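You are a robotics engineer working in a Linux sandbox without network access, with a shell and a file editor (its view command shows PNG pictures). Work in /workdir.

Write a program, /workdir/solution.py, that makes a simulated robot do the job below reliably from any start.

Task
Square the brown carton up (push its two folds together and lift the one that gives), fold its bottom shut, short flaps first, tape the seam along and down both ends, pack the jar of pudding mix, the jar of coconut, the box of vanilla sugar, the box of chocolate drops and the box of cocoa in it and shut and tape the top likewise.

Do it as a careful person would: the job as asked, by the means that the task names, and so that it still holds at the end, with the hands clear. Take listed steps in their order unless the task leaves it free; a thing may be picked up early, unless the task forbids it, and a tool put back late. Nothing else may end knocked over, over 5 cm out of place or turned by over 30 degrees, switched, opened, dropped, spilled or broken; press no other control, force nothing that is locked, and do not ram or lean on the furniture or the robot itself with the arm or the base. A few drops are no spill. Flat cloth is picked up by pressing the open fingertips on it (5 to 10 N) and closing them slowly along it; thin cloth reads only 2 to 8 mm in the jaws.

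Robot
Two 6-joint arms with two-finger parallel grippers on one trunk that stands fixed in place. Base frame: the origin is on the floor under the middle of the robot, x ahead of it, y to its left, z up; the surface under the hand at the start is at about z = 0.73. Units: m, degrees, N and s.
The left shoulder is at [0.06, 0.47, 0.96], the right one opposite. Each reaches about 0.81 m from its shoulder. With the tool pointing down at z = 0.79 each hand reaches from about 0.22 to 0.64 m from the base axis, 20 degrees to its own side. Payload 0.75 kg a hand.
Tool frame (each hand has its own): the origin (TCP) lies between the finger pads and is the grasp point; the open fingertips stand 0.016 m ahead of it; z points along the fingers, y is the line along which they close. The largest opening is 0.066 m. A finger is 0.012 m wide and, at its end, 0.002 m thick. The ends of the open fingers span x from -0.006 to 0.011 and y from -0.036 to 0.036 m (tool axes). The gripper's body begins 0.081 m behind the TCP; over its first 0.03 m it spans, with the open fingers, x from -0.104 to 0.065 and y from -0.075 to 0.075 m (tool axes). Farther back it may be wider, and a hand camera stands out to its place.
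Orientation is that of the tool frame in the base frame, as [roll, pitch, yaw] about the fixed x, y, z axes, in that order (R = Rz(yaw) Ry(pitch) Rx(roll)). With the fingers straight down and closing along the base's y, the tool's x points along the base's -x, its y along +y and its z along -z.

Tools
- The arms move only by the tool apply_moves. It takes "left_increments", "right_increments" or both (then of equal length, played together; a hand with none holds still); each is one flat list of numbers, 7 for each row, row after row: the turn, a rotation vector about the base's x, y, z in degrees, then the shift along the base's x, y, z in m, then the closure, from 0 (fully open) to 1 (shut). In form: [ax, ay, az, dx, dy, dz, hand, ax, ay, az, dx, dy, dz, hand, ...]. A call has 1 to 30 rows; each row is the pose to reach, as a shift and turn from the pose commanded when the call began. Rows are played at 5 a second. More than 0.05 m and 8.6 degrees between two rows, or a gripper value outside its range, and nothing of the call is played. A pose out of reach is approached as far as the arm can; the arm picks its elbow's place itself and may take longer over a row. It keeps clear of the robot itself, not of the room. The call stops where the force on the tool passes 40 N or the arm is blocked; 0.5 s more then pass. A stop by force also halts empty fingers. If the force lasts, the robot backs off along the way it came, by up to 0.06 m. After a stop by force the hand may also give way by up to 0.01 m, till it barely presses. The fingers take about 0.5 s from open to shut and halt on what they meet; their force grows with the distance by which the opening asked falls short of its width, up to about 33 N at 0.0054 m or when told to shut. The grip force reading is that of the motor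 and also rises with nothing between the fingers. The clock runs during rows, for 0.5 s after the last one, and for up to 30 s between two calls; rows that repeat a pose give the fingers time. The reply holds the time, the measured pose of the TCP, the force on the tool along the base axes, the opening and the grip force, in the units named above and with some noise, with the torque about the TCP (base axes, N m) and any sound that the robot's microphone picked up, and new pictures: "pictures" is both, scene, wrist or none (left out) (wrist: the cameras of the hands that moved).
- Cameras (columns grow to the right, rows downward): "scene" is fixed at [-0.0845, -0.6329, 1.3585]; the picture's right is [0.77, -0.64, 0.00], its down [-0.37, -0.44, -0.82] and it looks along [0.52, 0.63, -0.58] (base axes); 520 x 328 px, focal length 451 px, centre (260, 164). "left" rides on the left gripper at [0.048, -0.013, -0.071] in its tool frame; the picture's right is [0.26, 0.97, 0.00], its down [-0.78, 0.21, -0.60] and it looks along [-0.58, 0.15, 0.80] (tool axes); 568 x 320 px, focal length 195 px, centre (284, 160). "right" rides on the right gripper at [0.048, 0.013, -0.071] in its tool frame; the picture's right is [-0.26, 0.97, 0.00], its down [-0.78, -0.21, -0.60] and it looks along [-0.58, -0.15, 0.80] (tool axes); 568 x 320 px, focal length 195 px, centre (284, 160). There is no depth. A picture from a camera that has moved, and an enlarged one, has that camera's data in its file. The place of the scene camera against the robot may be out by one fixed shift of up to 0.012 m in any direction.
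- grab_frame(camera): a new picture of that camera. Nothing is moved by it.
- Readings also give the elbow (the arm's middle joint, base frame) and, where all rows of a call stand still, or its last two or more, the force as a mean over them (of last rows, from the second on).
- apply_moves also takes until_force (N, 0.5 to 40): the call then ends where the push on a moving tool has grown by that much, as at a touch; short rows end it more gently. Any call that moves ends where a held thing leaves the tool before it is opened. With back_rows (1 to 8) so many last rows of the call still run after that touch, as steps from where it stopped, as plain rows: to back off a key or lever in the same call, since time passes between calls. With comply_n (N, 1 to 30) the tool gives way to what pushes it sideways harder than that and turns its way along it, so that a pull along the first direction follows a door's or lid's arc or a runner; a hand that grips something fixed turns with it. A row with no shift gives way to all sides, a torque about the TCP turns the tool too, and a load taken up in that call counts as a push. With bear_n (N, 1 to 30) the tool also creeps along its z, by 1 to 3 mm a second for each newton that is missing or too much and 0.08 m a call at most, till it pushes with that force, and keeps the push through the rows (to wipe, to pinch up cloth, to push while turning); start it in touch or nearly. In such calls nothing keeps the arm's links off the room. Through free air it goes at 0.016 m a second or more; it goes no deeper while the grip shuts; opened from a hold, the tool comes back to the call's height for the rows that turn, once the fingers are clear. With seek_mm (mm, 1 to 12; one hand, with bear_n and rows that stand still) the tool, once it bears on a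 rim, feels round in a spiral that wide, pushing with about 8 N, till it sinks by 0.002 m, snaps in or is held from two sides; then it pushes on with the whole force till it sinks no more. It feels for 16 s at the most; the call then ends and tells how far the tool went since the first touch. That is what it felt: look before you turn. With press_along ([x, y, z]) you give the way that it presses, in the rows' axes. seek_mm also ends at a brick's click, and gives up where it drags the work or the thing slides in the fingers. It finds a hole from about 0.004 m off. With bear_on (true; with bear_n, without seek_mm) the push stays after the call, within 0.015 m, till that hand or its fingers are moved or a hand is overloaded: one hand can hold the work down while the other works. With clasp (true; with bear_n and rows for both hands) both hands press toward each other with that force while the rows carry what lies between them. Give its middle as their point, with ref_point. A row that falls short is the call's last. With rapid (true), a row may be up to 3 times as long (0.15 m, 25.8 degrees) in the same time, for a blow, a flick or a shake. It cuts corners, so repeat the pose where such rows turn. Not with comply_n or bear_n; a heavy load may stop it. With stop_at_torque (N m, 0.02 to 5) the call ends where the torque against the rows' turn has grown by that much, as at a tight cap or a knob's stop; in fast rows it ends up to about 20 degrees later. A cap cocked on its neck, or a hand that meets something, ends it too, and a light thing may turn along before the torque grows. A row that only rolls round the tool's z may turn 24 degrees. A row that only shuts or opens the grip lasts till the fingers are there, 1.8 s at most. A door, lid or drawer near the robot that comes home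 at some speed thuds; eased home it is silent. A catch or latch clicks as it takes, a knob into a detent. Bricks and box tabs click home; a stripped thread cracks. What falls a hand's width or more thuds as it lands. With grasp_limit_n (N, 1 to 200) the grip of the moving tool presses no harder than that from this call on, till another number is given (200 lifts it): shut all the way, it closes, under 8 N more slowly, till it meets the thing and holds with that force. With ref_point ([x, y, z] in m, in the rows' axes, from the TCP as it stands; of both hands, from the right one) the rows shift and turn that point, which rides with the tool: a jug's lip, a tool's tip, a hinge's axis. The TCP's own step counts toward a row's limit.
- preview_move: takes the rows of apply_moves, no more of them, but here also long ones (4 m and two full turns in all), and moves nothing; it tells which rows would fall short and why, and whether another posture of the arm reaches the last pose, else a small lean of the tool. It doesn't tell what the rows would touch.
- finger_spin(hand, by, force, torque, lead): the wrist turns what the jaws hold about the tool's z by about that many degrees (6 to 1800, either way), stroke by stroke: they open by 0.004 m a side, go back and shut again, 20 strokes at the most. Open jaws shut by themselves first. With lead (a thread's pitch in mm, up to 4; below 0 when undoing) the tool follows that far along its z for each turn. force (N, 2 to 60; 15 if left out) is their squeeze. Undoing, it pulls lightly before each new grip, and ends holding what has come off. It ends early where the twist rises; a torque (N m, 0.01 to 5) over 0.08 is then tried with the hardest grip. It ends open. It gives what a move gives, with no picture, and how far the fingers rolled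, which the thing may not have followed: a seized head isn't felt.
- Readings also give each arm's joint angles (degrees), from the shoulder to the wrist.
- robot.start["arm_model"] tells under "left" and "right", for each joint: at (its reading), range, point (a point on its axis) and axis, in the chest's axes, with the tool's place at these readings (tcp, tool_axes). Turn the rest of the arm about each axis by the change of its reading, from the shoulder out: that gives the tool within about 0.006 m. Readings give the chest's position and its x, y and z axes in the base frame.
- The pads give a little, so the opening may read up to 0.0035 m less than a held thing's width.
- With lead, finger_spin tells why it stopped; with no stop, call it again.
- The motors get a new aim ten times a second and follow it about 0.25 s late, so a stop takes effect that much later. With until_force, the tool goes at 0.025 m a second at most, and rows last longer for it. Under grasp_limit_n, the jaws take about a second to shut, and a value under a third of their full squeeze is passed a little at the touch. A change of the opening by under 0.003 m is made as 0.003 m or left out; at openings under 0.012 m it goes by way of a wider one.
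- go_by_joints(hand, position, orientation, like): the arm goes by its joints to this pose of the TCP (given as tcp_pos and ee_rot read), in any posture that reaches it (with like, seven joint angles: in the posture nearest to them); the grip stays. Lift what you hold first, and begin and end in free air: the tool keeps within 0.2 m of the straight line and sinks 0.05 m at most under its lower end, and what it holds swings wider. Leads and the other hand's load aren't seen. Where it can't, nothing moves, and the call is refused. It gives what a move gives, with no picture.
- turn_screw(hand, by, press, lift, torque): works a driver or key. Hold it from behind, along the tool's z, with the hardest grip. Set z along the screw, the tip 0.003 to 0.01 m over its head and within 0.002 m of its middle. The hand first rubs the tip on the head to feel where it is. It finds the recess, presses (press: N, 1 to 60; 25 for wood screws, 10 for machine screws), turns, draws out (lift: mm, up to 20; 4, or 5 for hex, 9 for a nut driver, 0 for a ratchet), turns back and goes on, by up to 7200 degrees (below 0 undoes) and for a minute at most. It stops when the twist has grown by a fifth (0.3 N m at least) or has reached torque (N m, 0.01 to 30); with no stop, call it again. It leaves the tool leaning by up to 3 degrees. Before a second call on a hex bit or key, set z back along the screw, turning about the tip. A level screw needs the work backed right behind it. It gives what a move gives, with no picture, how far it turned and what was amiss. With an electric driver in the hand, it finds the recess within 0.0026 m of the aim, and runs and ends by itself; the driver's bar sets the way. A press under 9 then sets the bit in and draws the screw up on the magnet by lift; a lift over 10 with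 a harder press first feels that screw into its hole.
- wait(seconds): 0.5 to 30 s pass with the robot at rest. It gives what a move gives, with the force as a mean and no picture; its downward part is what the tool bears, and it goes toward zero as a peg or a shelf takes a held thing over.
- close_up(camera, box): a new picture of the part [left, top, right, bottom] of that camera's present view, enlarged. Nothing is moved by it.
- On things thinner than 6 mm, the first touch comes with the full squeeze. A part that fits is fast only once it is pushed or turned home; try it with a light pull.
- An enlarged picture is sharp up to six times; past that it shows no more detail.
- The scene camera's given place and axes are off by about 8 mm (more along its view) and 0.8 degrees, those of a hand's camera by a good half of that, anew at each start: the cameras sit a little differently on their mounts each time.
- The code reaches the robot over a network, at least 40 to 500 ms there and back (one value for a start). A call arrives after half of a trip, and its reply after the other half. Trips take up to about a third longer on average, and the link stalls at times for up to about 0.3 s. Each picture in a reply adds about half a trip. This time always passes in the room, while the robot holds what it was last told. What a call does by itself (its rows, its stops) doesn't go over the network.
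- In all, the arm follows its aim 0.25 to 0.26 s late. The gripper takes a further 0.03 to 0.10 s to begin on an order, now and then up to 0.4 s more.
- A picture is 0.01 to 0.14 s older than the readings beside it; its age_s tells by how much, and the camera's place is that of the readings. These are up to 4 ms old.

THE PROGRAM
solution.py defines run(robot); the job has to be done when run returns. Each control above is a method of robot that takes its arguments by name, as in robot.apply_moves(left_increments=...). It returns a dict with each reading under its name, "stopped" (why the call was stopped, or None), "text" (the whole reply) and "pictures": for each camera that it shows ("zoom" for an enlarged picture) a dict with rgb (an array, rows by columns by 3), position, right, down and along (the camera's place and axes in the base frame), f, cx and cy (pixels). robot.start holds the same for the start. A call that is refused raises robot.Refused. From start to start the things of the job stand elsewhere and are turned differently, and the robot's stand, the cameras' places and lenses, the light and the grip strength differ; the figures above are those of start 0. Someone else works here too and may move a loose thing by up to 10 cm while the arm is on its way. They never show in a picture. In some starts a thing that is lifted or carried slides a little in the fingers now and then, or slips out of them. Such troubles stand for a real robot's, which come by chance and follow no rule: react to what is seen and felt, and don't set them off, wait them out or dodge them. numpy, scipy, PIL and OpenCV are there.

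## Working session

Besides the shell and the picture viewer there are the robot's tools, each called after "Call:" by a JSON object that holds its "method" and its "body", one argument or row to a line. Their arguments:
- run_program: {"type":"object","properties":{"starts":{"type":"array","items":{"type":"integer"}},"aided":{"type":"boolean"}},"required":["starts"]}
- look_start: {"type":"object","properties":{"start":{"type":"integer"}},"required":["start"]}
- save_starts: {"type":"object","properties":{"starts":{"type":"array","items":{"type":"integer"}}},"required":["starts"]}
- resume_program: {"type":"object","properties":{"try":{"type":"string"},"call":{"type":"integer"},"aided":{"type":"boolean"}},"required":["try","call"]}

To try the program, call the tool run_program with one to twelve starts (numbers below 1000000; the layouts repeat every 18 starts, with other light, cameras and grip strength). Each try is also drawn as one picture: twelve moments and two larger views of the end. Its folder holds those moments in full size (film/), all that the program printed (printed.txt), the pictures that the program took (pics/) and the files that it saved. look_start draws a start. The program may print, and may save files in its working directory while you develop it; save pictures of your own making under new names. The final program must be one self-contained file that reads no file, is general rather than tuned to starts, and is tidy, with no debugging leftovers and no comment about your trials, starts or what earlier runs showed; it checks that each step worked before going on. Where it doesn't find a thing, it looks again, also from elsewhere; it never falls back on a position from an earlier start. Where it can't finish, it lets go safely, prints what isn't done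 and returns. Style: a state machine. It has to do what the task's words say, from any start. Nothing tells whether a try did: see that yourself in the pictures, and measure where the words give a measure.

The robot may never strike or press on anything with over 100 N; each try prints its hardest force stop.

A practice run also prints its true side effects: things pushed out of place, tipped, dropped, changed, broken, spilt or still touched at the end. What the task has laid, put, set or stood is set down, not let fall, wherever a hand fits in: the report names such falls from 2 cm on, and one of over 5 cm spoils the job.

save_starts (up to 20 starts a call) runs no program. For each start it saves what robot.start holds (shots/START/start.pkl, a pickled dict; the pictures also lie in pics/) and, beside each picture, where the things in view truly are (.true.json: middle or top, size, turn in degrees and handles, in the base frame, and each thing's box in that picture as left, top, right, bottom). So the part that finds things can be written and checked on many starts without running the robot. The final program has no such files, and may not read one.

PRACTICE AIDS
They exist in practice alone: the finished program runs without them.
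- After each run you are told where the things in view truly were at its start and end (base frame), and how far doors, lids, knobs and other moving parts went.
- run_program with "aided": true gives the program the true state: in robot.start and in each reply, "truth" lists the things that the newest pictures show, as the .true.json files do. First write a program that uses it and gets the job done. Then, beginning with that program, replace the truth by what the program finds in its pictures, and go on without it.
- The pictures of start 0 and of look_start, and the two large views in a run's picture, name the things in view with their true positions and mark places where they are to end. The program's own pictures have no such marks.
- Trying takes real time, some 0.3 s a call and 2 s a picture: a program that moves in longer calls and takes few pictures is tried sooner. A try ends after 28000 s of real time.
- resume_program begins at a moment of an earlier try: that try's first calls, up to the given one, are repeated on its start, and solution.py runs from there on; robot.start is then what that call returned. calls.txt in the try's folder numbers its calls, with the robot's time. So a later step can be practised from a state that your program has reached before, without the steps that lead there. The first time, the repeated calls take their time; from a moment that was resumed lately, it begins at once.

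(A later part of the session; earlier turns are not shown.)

```bash
cd /workdir; ls; wc -l *.py
```

```text
__pycache__
base.py
col.py
kin.py
last.sh
lay.py
mont.py
nav.py
out.sh
pics
rig.py
runs
shots
solution.py
st.py
start0
t1.py
t2.py
t3.py
view
vis.py
   80 base.py
   45 col.py
   65 kin.py
   24 lay.py
   15 mont.py
   45 nav.py
  103 rig.py
   11 solution.py
  155 st.py
   12 t1.py
   28 t2.py
   18 t3.py
   28 vis.py
  629 total
```

```bash
cd /workdir; cat base.py kin.py rig.py
```

```text
import numpy as np, json, pickle
from scipy.spatial.transform import Rotation as Rot
np.set_printoptions(precision=4,suppress=True,linewidth=200)
def rotv(v): return Rot.from_rotvec(np.radians(np.asarray(v,float))).as_matrix()
def rvec(R): return np.degrees(Rot.from_matrix(R).as_rotvec())
def rpy(a): return Rot.from_euler('xyz',a,degrees=True).as_matrix()
def Rz(a): return rotv([0,0,a])
def Ry(a): return rotv([0,a,0])
def Rx(a): return rotv([a,0,0])
DOWN=np.diag([-1.,1,-1])
def unit(v): v=np.asarray(v,float); return v/np.linalg.norm(v)
def frame(z,y):
    z=unit(z); y=np.asarray(y,float); y=unit(y-z*(y@z)); return np.column_stack([np.cross(y,z),y,z])
class Bot:
    def __init__(s,robot):
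        s.r=robot; s.last=robot.start; s.cmd={}; s.grip={'left':0.,'right':0.}; s.log=[]
        for h in ('left','right'): s.cmd[h]=s.pose(h)
    def pose(s,h): return np.array(s.last[h+'_tcp_pos'],float),rpy(s.last[h+'_ee_rot'])
    def take(s,r):
        s.last={**s.last,**r}; return r
    def path(s,h,wps,step=0.03,turn=6):
        p,R=s.cmd[h]; g=s.grip[h]; out=[]
        for w in wps:
            q=np.array(w[0],float) if w[0] is not None else p; Q=w[1] if w[1] is not None else R; g2=w[2] if len(w)>2 else g
            rv=rvec(Q@R.T); n=max(1,int(np.ceil(max(np.linalg.norm(q-p)/step,np.linalg.norm(rv)/turn))))
            for i in range(1,n+1): out.append((p+(q-p)*i/n,rotv(rv*i/n)@R,g2))
            p,R,g=q,Q,g2
        return out
    def play(s,rows,**kw):
        n=max(len(v) for v in rows.values())
        rows={h:v+[v[-1]]*(n-len(v)) for h,v in rows.items()}
        pics=kw.pop('pictures','none')
        for a in range(0,n,30):
            args={}
            for h,v in rows.items():
                p0,R0=s.cmd[h]
                args[h+'_increments']=[float(x) for p,R,g in v[a:a+30] for x in (*rvec(R@R0.T),*(p-p0),g)]
            r=s.take(s.r.apply_moves(**args,pictures=pics if a+30>=n else 'none',**kw))
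            for h,v in rows.items():
                p,R,g=v[a:a+30][-1]; s.cmd[h]=(p,R); s.grip[h]=g
            if r['stopped']:
                print('STOP',r['stopped'])
                for h in rows: s.cmd[h]=s.pose(h)
                break
        return r
    def move(s,h,wps,step=0.03,turn=6,**kw): return s.play({h:s.path(h,wps,step,turn)},**kw)
    def show(s,h,tag=''):
        p,R=s.pose(h); c,C=s.cmd[h]
        print(tag,h,'t',s.last['clock'],'p',p,'err',p-c,np.round(rvec(R@C.T),1),'F',s.last[h+'_wrist_force'],'op',s.last[h+'_opening'],'q',s.last[h+'_joint angles'])
def tr(r,pat='carton',short=True):
    out=[]
    for t in r.get('truth',[]):
        if pat in t['name'] and 'inside' not in t['name'] and 'leaflet' not in t['name']:
            n=''.join(w[0] if w not in('back','bottom') else w[:2] for w in t['name'].replace('brown carton','').split()) or 'C'
            out.append(f"{n}={t['now']:.1f}" if 'now' in t else f"{n}:{t['centre']} yaw {t.get('yaw')} tilt {t.get('tilt')}")
    return ' '.join(sorted(out))
def thing(r,name):
    for t in r.get('truth',[]):
        if t['name']==name: return t
CAM={'left':np.array([0.048,-0.013,-0.071]),'right':np.array([0.048,0.013,-0.071])}
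def zoom(robot,cam,pic,P,half):
    d=np.asarray(P)-pic['position']; z=d@pic['along']; u=pic['cx']+pic['f']*(d@pic['right'])/z; v=pic['cy']+pic['f']*(d@pic['down'])/z
    h=half*pic['f']/z; H,W=pic['rgb'].shape[:2]
    box=[int(max(0,u-h*1.6)),int(max(0,v-h)),int(min(W,u+h*1.6)),int(min(H,v+h))]
    try: return robot.close_up(camera=cam,box=box)
    except robot.Refused as e: print(e)
def aim(h,tgt,yaw,el,dist):
    a=Rz(yaw)@np.array([np.cos(np.radians(el)),0,-np.sin(np.radians(el))])
    R=Rz(yaw)@Ry(-(90-el)+15)@DOWN
    return tgt-a*dist-R@CAM[h],R
sn=lambda a:np.sin(np.radians(a)); cs=lambda a:np.cos(np.radians(a))
def angs(r):
    o={}
    for t in r.get('truth',[]):
        if 'now' in t and 'carton' in t['name']:
            w=t['name'].split()[2:]; o[w[0][0]+('w' if w[1]=='wall' else w[1][0].upper())]=t['now']
    if 'bw' in o: o['w']=round(180-o.pop('bw'),1)
    for k in ('lw','rw'):
        if k in o: o['w']=o.pop(k)
    return ' '.join(f'{k}={v}' for k,v in sorted(o.items()) if abs(v)>0.25 or k=='w')
from base import *
LU,OFF,LF,LT=0.305941,11.3099,0.3,0.1997
LIM=np.array([[-175,175],[-104,70],[2,178],[-175,175],[-105,126],[-175,175]],float)
SG={'left':-1,'right':1}
SH={'left':np.array([0.06,0.47,0.96]),'right':np.array([0.06,-0.47,0.96])}
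T0=np.array([[0,0,1],[0,1,0],[-1,0,0]],float)   # tool axes in the last link's axes
def fk(h,q,full=False):
    s=SG[h]; R=Rz(s*q[0]); e=SH[h]+R@Ry(q[1]+OFF)@[0,0,LU]
    R=R@Ry(q[1]+q[2]-90); w=e+R@[LF,0,0]
    R=R@Rx(s*q[3])@Ry(q[4])@Rx(s*q[5]); p=w+R@[LT,0,0]
    return (p,R@T0,e,w) if full else (p,R@T0)
def ik(h,p,R,near=None,flip=None):
    s=SG[h]; w=np.asarray(p)-R[:,2]*LT-SH[h]; r=np.hypot(w[0],w[1]); d=np.linalg.norm(w)
    if d>LU+LF-1e-4: return None
    hd=np.degrees(np.arctan2(w[1],w[0]))
    a=np.degrees(np.arccos((LU**2+d*d-LF**2)/(2*LU*d))); b=np.degrees(np.arccos((LU**2+LF**2-d*d)/(2*LU*LF)))
    q2=np.degrees(np.arctan2(r,w[2]))-a-OFF; q3=180-b+OFF
    M=(Rz(hd)@Ry(q2+q3-90)).T@R@T0.T
    q5=np.degrees(np.arccos(np.clip(M[0,0],-1,1))); q4=np.degrees(np.arctan2(M[1,0],-M[2,0])); q6=np.degrees(np.arctan2(M[0,1],M[0,2]))
    wrap=lambda a:(a+180)%360-180
    c=[np.array([s*hd,q2,q3,s*q4,q5,s*q6]),np.array([s*hd,q2,q3,wrap(s*q4+180),-q5,wrap(s*q6+180)])]
    if flip is not None: return c[flip]
    if near is None: return min(c,key=lambda q:abs(q[3]))
    for q in c: q[[3,5]]=near[[3,5]]+wrap(q[[3,5]]-near[[3,5]])
    return min(c,key=lambda q:np.abs(q-near).sum())
def margin(q): return -99 if q is None else float(min((q-LIM[:,0]).min(),(LIM[:,1]-q).min()))
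def q6(r,h): q=r[h+'_joint angles']; return np.array([q[0],q[1],*q[3:]])
class KBot(Bot):
    def play(s,rows,**kw):
        for h,v in rows.items():
            q=q6(s.last,h); worst=(99,None)
            for p,R,g in v:
                n=ik(h,p,R,q)
                if margin(n)<worst[0]: worst=(margin(n),n,p)
                if n is not None: q=n
            if worst[0]<2: print('MARGIN',h,worst)
        r=Bot.play(s,rows,**kw)
        for h in rows:
            e=np.linalg.norm(s.pose(h)[0]-s.cmd[h][0])
            if e>0.025: print('FAR',h,s.pose(h)[0]-s.cmd[h][0],r['text'][:300])
        return r
def tip(p,R,g=1): return (p-R@[0.002,0,0.016],R,g)
def jac(h,q):
    p,R=fk(h,q); J=np.zeros((6,6))
    for j in range(6):
        d=np.array(q,float); d[j]+=0.01; p2,R2=fk(h,d)
        J[:3,j]=(p2-p)/np.radians(0.01); J[3:,j]=rvec(R2@R.T)/0.01
    return J
def rot(axis,deg):
    c,s=np.cos(np.radians(deg)),np.sin(np.radians(deg)); i,j=(axis+1)%3,(axis+2)%3
    M=np.eye(3); M[i,i]=M[j,j]=c; M[j,i]=s; M[i,j]=-s; return M
def chain(h,q):
    s=SG[h]; R1=rot(2,s*q[0]); e=SH[h]+R1@rot(1,q[1]+OFF)[:,2]*LU
    R3=R1@rot(1,q[1]+q[2]-90); w=e+R3[:,0]*LF; R4=R3@rot(0,s*q[3]); R6=R4@rot(1,q[4])@rot(0,s*q[5]); p=w+R6[:,0]*LT
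    ax=np.array([[0,0,s],R1[:,1],R1[:,1],s*R3[:,0],R4[:,1],s*R6[:,0]]); arm=p-np.array([SH[h],SH[h],e,w,w,w])
    return p,R6@T0,np.vstack([np.cross(ax,arm).T*np.radians(1000),ax.T]),e,w
def follow(h,p,R,q0):
    """joints for the pose, near q0; the forearm roll is damped near the wrist singularity"""
    q=ik(h,p,R,q0)
    if q is None or (abs(q[3]-q0[3])<12 and abs(q[4])>3): return q
    q=q0.copy(); D=np.diag([0,0,0,0.12,0,0])
    for _ in range(6):
        p1,R1,J,_,_=chain(h,q)
        q=q+np.linalg.lstsq(np.vstack([J,D]),np.r_[(p-p1)*1000,rvec(R@R1.T),D@(q0-q)],rcond=None)[0]
    return q
from kin import *
L,R_='left','right'
PLAY=np.array([0.2,0.9,0.5,0.33,0.38,0.3]); SAG=np.array([0,1.2,0.2,0,0.1,0])
Z=np.array([0,0,1.])
class Arm:
    def __init__(s,h,r):
        s.h=h; s.grip=0.; s.bias=-SAG.copy(); s.sync(r)
    def sync(s,r):
        s.q=q6(r,s.h); s.sent=(np.array(r[s.h+'_tcp_pos']),rpy(r[s.h+'_ee_rot'])); s.way=np.zeros(6); s.p,s.R=s.sent
    def aim(s,q):
        s.way=np.clip(s.way+(q-s.q)/0.15,-1,1); s.q=q
        return fk(s.h,q+s.way*PLAY+s.bias)
class Rig:
    def __init__(s,robot):
        s.r=robot; s.last=dict(robot.start); s.arm={h:Arm(h,robot.start) for h in SG}; s.pics={}
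    def take(s,r):
        s.last.update(r); s.pics.update(r.get('pictures') or {}); return r
    def pose(s,h): return np.array(s.last[h+'_tcp_pos'],float),rpy(s.last[h+'_ee_rot'])
    def force(s,h): return np.array(s.last[h+'_wrist_force'])
    def jump(s,h,p,R,flip=None,q=None):
        a=s.arm[h]
        if q is None: q=ik(h,p,R,a.q if flip is None else None,flip)
        if margin(q)<2: print('JUMP MARGIN',h,q)
        e=Rot.from_matrix(R).as_euler('xyz',degrees=True)
        r=s.take(s.r.go_by_joints(hand=h,position=[float(x) for x in p],orientation=[float(x) for x in e],like=[float(x) for x in (q[0],q[1],0,*q[2:])]))
        if r['stopped']: print('STOP',r['stopped']); a.sync(r); return r
        a.q=q6(r,h); a.way=np.zeros(6); a.sent=a.p,a.R=np.array(p,float),R
        return r
    def split(s,rows):
        out={h:[] for h in rows}; at={h:s.arm[h].sent for h in rows}
        for i in range(len(next(iter(rows.values())))):
            d={h:(v[i][0]-at[h][0],rvec(v[i][1]@at[h][1].T)) for h,v in rows.items()}
            n=int(max(max(np.linalg.norm(dp)/0.048,np.linalg.norm(rv)/8.3) for dp,rv in d.values()))+1
            for h,(dp,rv) in d.items():
                out[h]+=[(at[h][0]+dp*k/n,rotv(rv*k/n)@at[h][1],rows[h][i][2]) for k in range(1,n+1)]; at[h]=rows[h][i][:2]
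        return out
    def send(s,rows,pictures='none',**kw):
        rows=s.split(rows); n=len(next(iter(rows.values())))
        for k in range(0,n,30):
            args={}
            for h,v in rows.items():
                p0,R0=s.arm[h].sent
                args[h+'_increments']=[float(x) for p,R,g in v[k:k+30] for x in (*rvec(R@R0.T),*(p-p0),g)]
            r=s.take(s.r.apply_moves(**args,pictures=pictures if k+30>=n else 'none',**kw))
            for h,v in rows.items(): s.arm[h].sent=v[k:k+30][-1][:2]
            if 'as far as the arm can' in r['text']:
                print('SHORT',r['text'].split('as far as the arm can')[1][:160]); r['stopped']=r['stopped'] or 'short'
            if r['stopped']:
                print('STOP',r['stopped'][:150])
                for h in rows: s.arm[h].sync(r)
                break
        return r
    def go(s,*keys,step=0.025,turn=5,fine=0,**kw):
        """keys: dicts hand -> (p,R[,grip])"""
        hands=[h for h in SG if any(h in k for k in keys)]; rows={h:[] for h in hands}; low=99
        for key in keys:
            ends={}; n=key.get('rows',1)
            for h in hands:
                a=s.arm[h]; w=key.get(h,(None,None))
                p=a.p if w[0] is None else np.array(w[0],float); R=a.R if w[1] is None else w[1]
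                if len(w)>2: a.grip=w[2]
                rv=rvec(R@a.R.T); ends[h]=(a.p,a.R,p-a.p,rv); a.p,a.R=p,R
                n=max(n,int(np.ceil(max(np.linalg.norm(ends[h][2])/key.get('step',step),np.linalg.norm(rv)/turn))))
            for i in range(1,n+1):
                for h in hands:
                    a=s.arm[h]; p0,R0,dp,rv=ends[h]; p,R=p0+dp*i/n,rotv(rv*i/n)@R0
                    q=follow(h,p,R,a.q)
                    if margin(q)<min(low,2): low=margin(q); bad=(h,q,p)
                    rows[h].append((*(a.aim(q) if q is not None else (p,R)),a.grip))
        if low<2: print('MARGIN',bad)
        r=s.send(rows,**({**kw,'pictures':'none'} if fine else kw))
        for i in range(fine):
            if r['stopped']: break
            r=s.trim(hands,pictures=kw.get('pictures','none') if i==fine-1 else 'none')
        for h in hands:
            if np.linalg.norm(s.pose(h)[0]-s.arm[h].p)>0.025: print('FAR',h,s.pose(h)[0]-s.arm[h].p)
        return r
    def swing(s,goals,speed=1.0,**kw):
        """goals: hand -> list of joint vectors"""
        rows={}
        for h,qs in goals.items():
            a=s.arm[h]; rows[h]=[]
            for q in qs:
                q0=a.q; T=[fk(h,q0+(q-q0)*t) for t in np.linspace(0,1,11)]
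                d=max(max(np.linalg.norm(x[0]-y[0])/0.03,np.linalg.norm(rvec(x[1]@y[1].T))/6) for x,y in zip(T,T[1:]))*10
                n=int(np.ceil(max(d,np.abs(q-q0).max()/10,1)/speed))
                rows[h]+=[(*a.aim(q0+(q-q0)*i/n),a.grip) for i in range(1,n+1)]
            a.p,a.R=fk(h,a.q)
        n=max(len(v) for v in rows.values())
        r=s.send({h:v+v[-1:]*(n-len(v)) for h,v in rows.items()},**kw)
        for h in goals:
            if np.abs(q6(r,h)-s.arm[h].q).max()>6: print('SWING OFF',h,q6(r,h),s.arm[h].q)
        return r
    def trim(s,hands,**kw):
        rows={}
        for h in hands:
            a=s.arm[h]; e=np.clip(a.q-q6(s.last,h),-2,2)
            a.bias=a.bias+e*0.6; a.way=np.clip(a.way+np.where(np.abs(e)>0.15,np.sign(e),0),-1,1)
            rows[h]=[(*a.aim(a.q),a.grip)]
        return s.send(rows,**kw)
    def err(s,h):
        p,R=s.pose(h); return np.r_[(p-s.arm[h].p)*1000,rvec(R@s.arm[h].R.T)].round(1)
    def look(s,cam): return s.take(s.r.grab_frame(camera=cam))
```

```bash
cd /workdir; cat col.py nav.py
```

```text
from kin import *
Z=np.array([0,0,1.])
def _hand(op):
    s=[]
    for zz in np.arange(0.012,-0.08,-0.008):
        w=0.002+(0.016-zz)*0.28
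        for sg in (-1,1): s.append([0.002,sg*(op/2+w/2),zz,max(w/2,0.006+0.06*(0.016-zz))])
    for y in np.linspace(-0.058,0.058,7):
        for x in (-0.01,0.01): s.append([x,y,-0.096,0.019])
    for x,zz in ((-0.05,-0.115),(-0.068,-0.105),(-0.087,-0.105),(-0.08,-0.125)):
        for y in (-0.008,0.008): s.append([x,y,zz,0.02])
    for y in (-0.013,0.013): s+=[[0.05,y,-0.078,0.017],[0.04,y,-0.098,0.02]]
    for zz in (-0.13,-0.16,-0.2): s.append([0,0,zz,0.04])
    return np.array(s)
def hand(p,R,op=0.):
    s=_hand(op); return np.c_[p+s[:,:3]@R.T,s[:,3]]
def arm(h,q,op=0.):
    p,R,e,w=fk(h,q,True); t=np.linspace(0,1,8)[:,None]
    return np.vstack([hand(p,R,op),np.c_[w+(e-w)*t,np.full(8,0.038)],np.c_[SH[h]+(e-SH[h])*t,np.full(8,0.04)]])
def gap(a,b): return (np.linalg.norm(a[:,None,:3]-b[None,:,:3],axis=2)-a[:,None,3]-b[None,:,3]).min()
def boxgap(a,c,G,half):
    d=np.abs((a[:,:3]-c)@G)-half
    return (np.linalg.norm(np.maximum(d,0),axis=1)+np.minimum(d.max(1),0)-a[:,3]).min()
GP=np.array([-0.047,-0.0176,-0.005]); GR=Ry(-43)@DOWN@Rz(180); ROL=np.array([0.141,-0.050,0])
def gunspheres():
    s=[[x,-0.0176,0,0.016] for x in np.linspace(-0.14,-0.03,8)]
    for zz in (-0.014,0.014):
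        s+=[[0.033+0.038*cs(a),0.01+0.038*sn(a),zz,0.016] for a in range(0,360,30)]
        s+=[[0.141,-0.05,zz,0.0125],[0.12,-0.037,zz,0.013],[0.1,-0.025,zz,0.014],[0.13,-0.025,zz,0.008]]
    return np.array(s)
GS=gunspheres()
def gunpose(roller,T,pitch):
    x=-T*cs(pitch)-Z*sn(pitch); y=-T*sn(pitch)+Z*cs(pitch); G=np.column_stack([x,y,np.cross(x,y)])
    return roller+G@(GP-ROL),G@GR
def gun(p,R):
    G=R@GR.T; return np.c_[p+(GS[:,:3]-GP)@G.T,GS[:,3]]
def tool(az,el,roll):
    """pointing along azimuth az, el below the horizontal; roll 0: camera underneath (DOWN tilted forward)"""
    return Rz(az)@Ry(el-90)@DOWN@Rz(roll)
def prong(S,al,H,sg,ai,li,hi,rho,w,psi=10,el=45):
    """sg=+1: hand at the +t end; one fingertip at (ai,li,hi) on the short flap, the other outside the long flap"""
    t=np.array([cs(al),sn(al),0]); n=np.array([-sn(al),cs(al),0]); A=-sg*t; Lat=sg*n
    o=S+sg*t*0.111-Lat*0.0767+Z*H; P=o+A*ai+Lat*li+Z*(0.002+hi)
    R=tool(np.degrees(np.arctan2(A[1],A[0]))-psi,el,rho); d=R[:,1]; O=P+d*w-o-Z*0.002
    return (P+d*w/2-R@[0.002,0,0.016],R,1-w/0.066),(O@A,O@Lat,O[2],np.degrees(np.arctan2(O@Lat,O[2])+np.arcsin(0.004/np.hypot(O@Lat,O[2]))),np.hypot(O@Lat,O[2]))
from rig import *
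from col import *
import time
TABLE=0.73
FIXED=[(np.array([0.5,0,0.5]),np.eye(3),np.array([1,2,0.225])),(np.array([0.0,0,0.6]),np.eye(3),np.array([0.15,1,0.23]))]
def box(c,yaw,half): return (np.array(c,float),Rz(yaw),np.array(half,float))
class Nav(Rig):
    def __init__(s,robot):
        Rig.__init__(s,robot); s.world={}; s.gun=False; s.t0=time.time()
        for h in SG: s.arm[h].grip=float(np.clip(1-s.last[h+'_opening']/0.066,0,1)) if s.last[h+'_grasp_force']<5 else 1.
    def body(s,h,q):
        A=arm(h,q,0.066*(1-s.arm[h].grip))[:-6]
        return np.vstack([A,gun(*fk(h,q))]) if s.gun and h==R_ else A
    def room(s,h,q,other):
        A=s.body(h,q)
        return min(gap(A[::2],other[::2])-0.01,*[boxgap(A,*o) for o in FIXED+list(s.world.values())])
    def plan(s,h,q0,q1,want=0.03):
        o=R_ if h==L else L; other=s.body(o,s.arm[o].q); rng=np.random.default_rng(0)
        r0,r1=s.room(h,q0,other),s.room(h,q1,other); p0,p1=fk(h,q0)[0],fk(h,q1)[0]
        if min(r0,r1)<0: print('TIGHT',h,round(r0,3),round(r1,3))
        def free(a,c):
            n=int(np.abs((c-a)/[4,4,4,8,8,10]).max())+1
            for k in rng.permutation(n):
                q=a+(c-a)*(k+0.5)/n; p=fk(h,q)[0]
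                need=min(want,r0-0.003+0.2*np.linalg.norm(p-p0),r1-0.003+0.2*np.linalg.norm(p-p1))
                if s.room(h,q,other)<need: return False
            return True
        if free(q0,q1): return [q1]
        C=[]
        for i in range(400):
            d=rng.normal(size=6)*[15,15,20,20,20,20]*(0.5+i/300)+[0,-12,0,0,0,0]; k=rng.uniform(0.1,0.9)
            via=[q0+(q1-q0)*k+d] if i%2 else [q0+d*0.7+(q1-q0)*0.1,q1+d*0.7-(q1-q0)*0.1]
            P=[q0,*via,q1]
            if min(margin(q) for q in via)>5 and min(q[4] for q in via)>10: C.append((sum(np.abs((a-c)*[2,2,2,1,1,1]).max() for a,c in zip(P,P[1:])),i,P))
        for _,i,P in sorted(C):
            if all(free(a,c) for a,c in zip(P,P[1:])): return P[1:]
        raise RuntimeError('no way')
    def travel(s,h,p,R,g=None,q=None,**kw):
        a=s.arm[h]
        if g is not None: a.grip=g
        if q is None: q=ik(h,p,R,flip=0)
        if margin(q)<2: print('TRAVEL MARGIN',h,q)
        return s.swing({h:s.plan(h,a.q,q)},speed=1.3,**kw)
    def anchor(s,h):
        a=s.arm[h]; s.jump(h,a.p,a.R); a.bias=-SAG.copy()
```

```bash
cd /workdir; cat st.py; cat solution.py
```

```text
from rig import *
z=Z; TABLE=0.73
def low(p,R,op):  # the tip of the finger on the -y side at p
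    return (p-R@[0.002,-op/2,0.016],R,1-op/0.066)
def model(th):
    d=np.array([0,-cs(th),sn(th)]); n=np.array([0,sn(th),cs(th)]); h=np.array([0,0,0.0035]); V=np.array([0,0.11,0])
    return {'front':(h/2,-Z,0.0505),'back':(h*1.5+0.15*d,Z,0.0505),'left':(h+V+0.075*d+0.00175*n,n,0.047),'right':(h-V+0.075*d-0.00175*n,-n,0.047)}
TH=[2.]
def true_pose(r):
    T={t['name'][13:]:t for t in r['truth'] if t['name'].startswith('brown carton ') and 'now' in t}
    for k in ('left wall','right wall','back wall'):
        if k in T: TH[0]=180-T[k]['now'] if k=='back wall' else T[k]['now']
    M=model(TH[0]); A=[]; B=[]; U=np.array([1.,0,0])
    for k,t in T.items():
        w=k.split(); c,n,e=M[w[0]]
        if w[1]=='wall': A.append(c); B.append(t['centre']); continue
        sg=1 if w[1]=='top' else -1
        A+=[c+sg*e*U,c+sg*(e+0.0375*cs(t['now']))*U-n*0.0375*sn(t['now'])]; B+=[t['pivot'],t['centre']]
    A=np.array(A); B=np.array(B); G=Rot.align_vectors(B-B.mean(0),A-A.mean(0))[0].as_matrix()
    return B.mean(0)-G@A.mean(0),G
def fr(b):
    C,G=true_pose(b.look('scene')); C[2]=TABLE; return C,Rz(np.degrees(np.arctan2(G[1,0],G[0,0])))
def rep(b,tag,cam='scene'):
    r=b.look(cam)
    try: C,G=true_pose(r); M=C+G@(model(TH[0])['front'][0]+model(TH[0])['back'][0])/2; s=f'mid {M.round(3)} u {G[:,0].round(2)} v {G[:,1].round(2)}'
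    except Exception: s=''
    print(tag,angs(r),'|',s,'FL',b.force(L).round(),'FR',b.force(R_).round(),b.err(L)[:3].round(),b.err(R_)[:3].round())
def up(b,h,d): return {h:(b.arm[h].p+z*d,None)}
def drag(b,C1,yaw):
    C,G=fr(b); G1=Rz(yaw); o=np.array([0,-0.11,0.])
    b.jump(R_,C+G@o+z*0.12,G@DOWN)
    b.go({R_:(C+G@o+z*0.04,G@DOWN,0)},{R_:(C+G@o+z*0.015,None),'step':0.008},{R_:(C1+G1@o+z*0.015,G1@DOWN),'step':0.012},{R_:(C1+G1@o+z*0.12,None)})
def pry(b):
    C,G=fr(b); u,v,_=G.T; P=lambda a,c,h: C+G@[a,c,h]; V=0.02
    RL=frame(u*sn(30)-v*sn(15)-z*0.83,u); RR=frame(v*cs(52)-z*sn(52),v)
    b.jump(L,*tip(P(-0.14,V,0.1),RL)[:2]); b.jump(R_,*tip(P(-0.112,-0.275,0.08),RR)[:2])
    b.go({L:tip(P(-0.14,V,0.015),RL)},{L:tip(P(-0.14,V,-0.003),RL),'step':0.005})
    zl=b.pose(L)[0][2]; dz=zl-tip(P(0,0,0),RL)[0][2]; print('dz',dz)
    b.go({L:tip(P(-0.137,V,dz+0.009),RL)},{L:tip(P(-0.133,V,dz+0.0055),RL)},step=0.004); print('over',b.pose(L)[0][2]-zl)
    b.go({L:tip(P(-0.121,V,dz+0.0055),RL)},step=0.004); print('push',b.pose(L)[0][2]-zl)
    b.go({L:tip(P(-0.123,V,dz-0.011),RL)},step=0.004); print('pin',b.pose(L)[0][2]-zl)
    C,G=fr(b); u,v,_=G.T
    b.go({R_:tip(P(-0.112,-0.275,0.015),RR)},{R_:tip(P(-0.112,-0.275,0.0),RR),'step':0.005},{R_:tip(P(-0.112,-0.25,0.001),RR),'step':0.005}); rep(b,'under')
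    arc=lambda th,bias=0.018: {R_:tip(P(-0.110,-0.11-0.15*cs(th)+bias,0.15*sn(th)-0.008),RR)}
    b.go(arc(10),arc(20),arc(30),step=0.006); rep(b,30)
    b.go(arc(40),step=0.006); rep(b,40)
    b.go(arc(50),step=0.006); rep(b,50)
    b.go(arc(40,0.01),arc(30,0.0),arc(25,-0.02),{R_:tip(P(-0.11,-0.28,0.12),RR)},step=0.01); rep(b,'back')
    b.go({L:tip(P(-0.14,V,0.012),RL)},{L:tip(P(-0.16,V,0.06),RL)},{L:tip(P(-0.16,V+0.05,0.16),RL)},step=0.012); rep(b,'free')
def square(b,legs):
    C,G=fr(b); u,v,_=G.T; P=lambda a,c,h: C+G@[a,c,h]
    hl=lambda el: frame(-v*cs(el)-z*sn(el),v)
    RL=hl(52); RR=frame(v*cs(72)-z*sn(72),v)
    b.jump(L,*tip(P(0,0.13,0.12),RL)[:2]); b.jump(R_,*low(P(0,-0.28,0.12),RR,0.066)[:2])
    def right(th):
        top=0.007+0.15*sn(th); s=0.02
        y=-0.11-0.15*cs(th)-0.0035*sn(th)+s/np.tan(np.radians(max(th,72)))
        return low(P(0,y+np.interp(th,[15,30,90,110],[0.005,0.012,0.006,0.003]),top-s+np.interp(th,[60,90],[0.0,-0.012])),RR,0.066)
    def left(th):
        k=np.interp(th,[92,100],[0,1])
        return tip(P(0,0.111+0.05*k,-0.003+0.02*k),RL)
    a=legs[0]
    b.go({L:tip(P(0,0.125,0.0),RL),R_:low(P(0,-0.272,0.15*sn(a)-0.013),RR,0.066)},step=0.015)
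    b.go({L:left(a),R_:right(a)},step=0.006); rep(b,'set')
    for a,e in zip(legs,legs[1:]):
        b.go(*[{L:left(t),R_:right(t)} for t in np.linspace(a,e,int(abs(e-a)/3)+1)[1:]]); rep(b,e)
    b.go({L:tip(P(0,0.17,0.1),RL),R_:(b.arm[R_].p-v*0.02+z*0.04,None)},{R_:(b.arm[R_].p-v*0.08+z*0.08,None)}); rep(b,'free')
def overbend(b,th0,th1,hold):
    C,G=fr(b); u,v,_=G.T; P=lambda a,c,h: C+G@[a,c,h]
    RR=frame(v*cs(72)-z*sn(72),v)
    def right(th,dz):
        top=0.007+0.15*sn(th); s=0.02
        y=-0.11-0.15*cs(th)-0.0035*sn(th)+s/np.tan(np.radians(max(th,72)))
        return {R_:low(P(0,y,top-s+dz),RR,0.066)}
    b.go(right(th0-4,0.03)); b.go(right(th0-2,0),right(th0,-0.012),*[right(t,-0.014) for t in np.arange(th0+2,th1+1,3)],step=0.008); rep(b,th1)
    if hold: b.r.wait(seconds=hold); rep(b,'held')
    b.go(*[right(t,-0.005) for t in np.arange(th1,85,-4)],right(80,0.01),right(78,0.04)); rep(b,'free')
def stand(b,S,yaw):
    C,G=fr(b); u,v,_=G.T; P=lambda a,c,h: C+G@[a,c,h]
    vm=-0.15*cs(TH[0]); R0=frame(u,-z); p0=P(-0.10,vm,0.1555)
    q=ik(R_,p0-u*0.06,R0,flip=0); print(q)
    b.go(up(b,R_,0.1)); b.jump(R_,p0-u*0.06+z*0.06,R0,q=ik(R_,p0-u*0.06+z*0.06,R0,q))
    b.go({R_:(p0-u*0.06,R0,0.3)},{R_:(p0,R0),'step':0.015},fine=1); b.go({R_:(None,None,1),'rows':3}); print('open',b.last['right_opening'])
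    y0=np.degrees(np.arctan2(u[1],u[0])); p1=S+Rz(yaw)@[0.077,0,0]; keys=[]
    for a in np.arange(5,91,5):
        k=a/90; p=p0+(p1-p0)*k; p[2]=TABLE+0.2255*sn(a)+0.1555*cs(a)+0.015
        keys.append({R_:(p,Rz((yaw-y0)*k)@rotv(v*a)@R0)})
    b.go(*keys[:9]); rep(b,'half'); b.go(*keys[9:]); rep(b,'hang')
    b.go(up(b,R_,-0.017),step=0.005); rep(b,'down'); b.go({R_:(None,None,0.4),'rows':3},up(b,R_,0.06)); rep(b,'stood')
def seat(b):
    """centre on the table and axes (x along the seam) of the standing carton"""
    C,G=true_pose(b.look('scene')); M=C+G@(model(TH[0])['front'][0]+model(TH[0])['back'][0])/2
    a=np.degrees(np.arctan2(G[1,1],G[0,1])); a=a%180
    return np.array([M[0],M[1],TABLE]),Rz(a)
def shorts(b,legs,H=0.1725):
    S,G=seat(b); t=G[:,0]; side={L:1,R_:-1}
    def pose(h,f,r=0.052):
        e=side[h]*t; d=-e*sn(f)+z*cs(f); n=e*cs(f)+z*sn(f)
        el=np.interp(f,[0,90,135],[45,55,62])
        return tip(S+e*0.11+z*H+d*r+n*0.005,frame(-e*cs(el)-z*sn(el),e*side[h]))
    for h in side:
        p,R,g=pose(h,-25); b.jump(h,p+z*0.06,R)
    b.go({h:pose(h,-25) for h in side}); a=-25
    for e,hold in legs:
        b.go(*[{h:pose(h,f) for h in side} for f in np.linspace(a,e,int(abs(e-a)/8)+2)[1:]]); a=e
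        if hold: b.r.wait(seconds=hold)
        rep(b,e)
from nav import *
def stamp(b,tag): print('TIME',tag,'sim',b.last['clock'],'real',round(time.time()-b.t0))
def standing(b,S,al,top=0.252): b.world['carton']=box([S[0],S[1],TABLE+top/2],al,[0.115,0.08,top/2])
def yaw_of(G): return np.degrees(np.arctan2(G[1,0],G[0,0]))
def twist(b,S1,al1,H=0.176):
    S,G=seat(b); al=yaw_of(G); standing(b,S,al)
    g=lambda S,al,h: (S+Rz(al)@[0,0.077,H+0.055+h],Rz(al)@DOWN)
    b.travel(R_,*g(S,al,0.05),0.3); b.go({R_:g(S,al,0)},fine=1); b.go({R_:(None,None,1),'rows':3})
    b.go({R_:g(S,al,0.005)},*[{R_:g(S+(S1-S)*k,al+(al1-al)*k,0.006)} for k in (0.25,0.5,0.75,1)],{R_:g(S1,al1,-0.002)},step=0.015)
    b.go({R_:(None,None,0.4),'rows':3},{R_:g(S1,al1,0.06)}); standing(b,S1,al1); rep(b,'twisted')
def longs(b,legs,H=0.176):
    S,G=seat(b); al=yaw_of(G); t,n,_=G.T; side={L:-1,R_:1}; standing(b,S,al,H+0.076)
    RT={L:tool(al+120,45,0),R_:tool(al-90,50,0)}
    def pose(h,f,r=0.052):
        e=side[h]*n; d=-e*sn(f)+z*cs(f); m=e*cs(f)+z*sn(f)
        return tip(S+e*0.077+z*H+d*r+m*np.interp(f,[0,90],[0.005,-0.004]),RT[h])
    for h in side: b.travel(h,*pose(h,-30))
    b.trim(list(side)); rep(b,'there'); a=-30
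    for e,hold in legs:
        b.go(*[{h:pose(h,f) for h in side} for f in np.linspace(a,e,int(abs(e-a)/8)+2)[1:]]); a=e
        if hold: b.r.wait(seconds=hold)
        rep(b,e)
def prongs(b,H=0.1728,hold=6):
    S,G=seat(b); al=yaw_of(G); side={L:1,R_:-1}; standing(b,S,al,H+0.079)
    K=lambda *a: {h:prong(S,al,H,sg,*a)[0] for h,sg in side.items()}
    for h,w in K(-0.035,0.018,0.075,25,0.066).items(): b.travel(h,*w)
    b.go(K(0.025,0.026,0.022,25,0.066),step=0.015,fine=1); rep(b,'astride')
    b.go(K(0.03,0.028,-0.006,35,0.066),step=0.008); rep(b,'shorts')
    b.go(K(0.03,0.04,-0.006,48,0.066),K(0.03,0.052,-0.006,54,0.066),step=0.006); rep(b,30)
    b.go(K(0.03,0.062,-0.004,58,0.06),K(0.025,0.066,0,62,0.055),step=0.006); rep(b,55)
    b.go(K(-0.014,0.072,-0.008,70,0.066),step=0.008); rep(b,'out')
    b.go(K(-0.014,0.078,-0.03,70,0.066),K(-0.014,0.08,-0.048,70,0.066),step=0.008); rep(b,'down')
    b.r.wait(seconds=hold)
    b.go(K(-0.02,0.07,0.0,70,0.066),K(-0.06,0.05,0.06,60,0.066)); rep(b,'free')
def hold(b,S,al,H,x=0.085):
    t=Rz(al)[:,0]; R=tool(al+180,42,0); P=lambda h,w: tip(S+t*x+z*(H+h),R,1-w/0.066)
    b.travel(L,*P(0.075,0.066)); b.go({L:P(0.045,0.066)},fine=1)
    b.go({L:P(0.025,0.06)},{L:P(0.01,0.04)},{L:P(-0.008,0.028)},step=0.006); rep(b,'held')
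def getgun(b):
    b.travel(R_,[0.42,-0.55,0.95],DOWN,0); g=thing(b.look('right'),'red tape gun'); print(g)
    G=Rz(g['yaw']); p=np.array(g['centre'])+G@GP; b.home=(p,G)
    for dy in (0,4,-4,8,-8):
        R=Rz(dy)@G@GR; qs=[ik(R_,p+z*h,R,flip=0) for h in (0,0.05,0.1)]
        if max(abs(q[3]) for q in qs)<166 and np.ptp([q[3] for q in qs])<90: break
    print(dy,qs); b.world['gun']=box(g['centre'],g['yaw'],[0.16,0.065,0.03])
    b.travel(R_,p+z*0.07,R,0.2); b.go({R_:(p+z*0.03,R)},fine=1); b.go({R_:(p,R)},step=0.01,fine=1); print(b.err(R_))
    b.go({R_:(None,None,1),'rows':3}); b.go(up(b,R_,0.1),step=0.012,pictures='wrist'); b.gun=True; del b.world['gun']
    print('gun',b.last['right_opening'],thing(b.last,'red tape gun'),b.pose(R_)[0])
import sys,time; sys.path.insert(0,'/workdir')
from st import *
def run(robot):
    b=Nav(robot); stamp(b,0)
    b.go({L:(b.arm[L].p+[-0.05,0.15,0.03],None),R_:(b.arm[R_].p+[0,-0.08,0.06],None)})
    for h in SG: b.anchor(h)
    twist(b,np.array([0.41,-0.11,TABLE]),130); stamp(b,2)
    prongs(b); stamp(b,3)
    S,G=seat(b); al=yaw_of(G); standing(b,S,al,0.23)
    getgun(b); stamp(b,4)
    hold(b,S,al,0.178); stamp(b,5)
```

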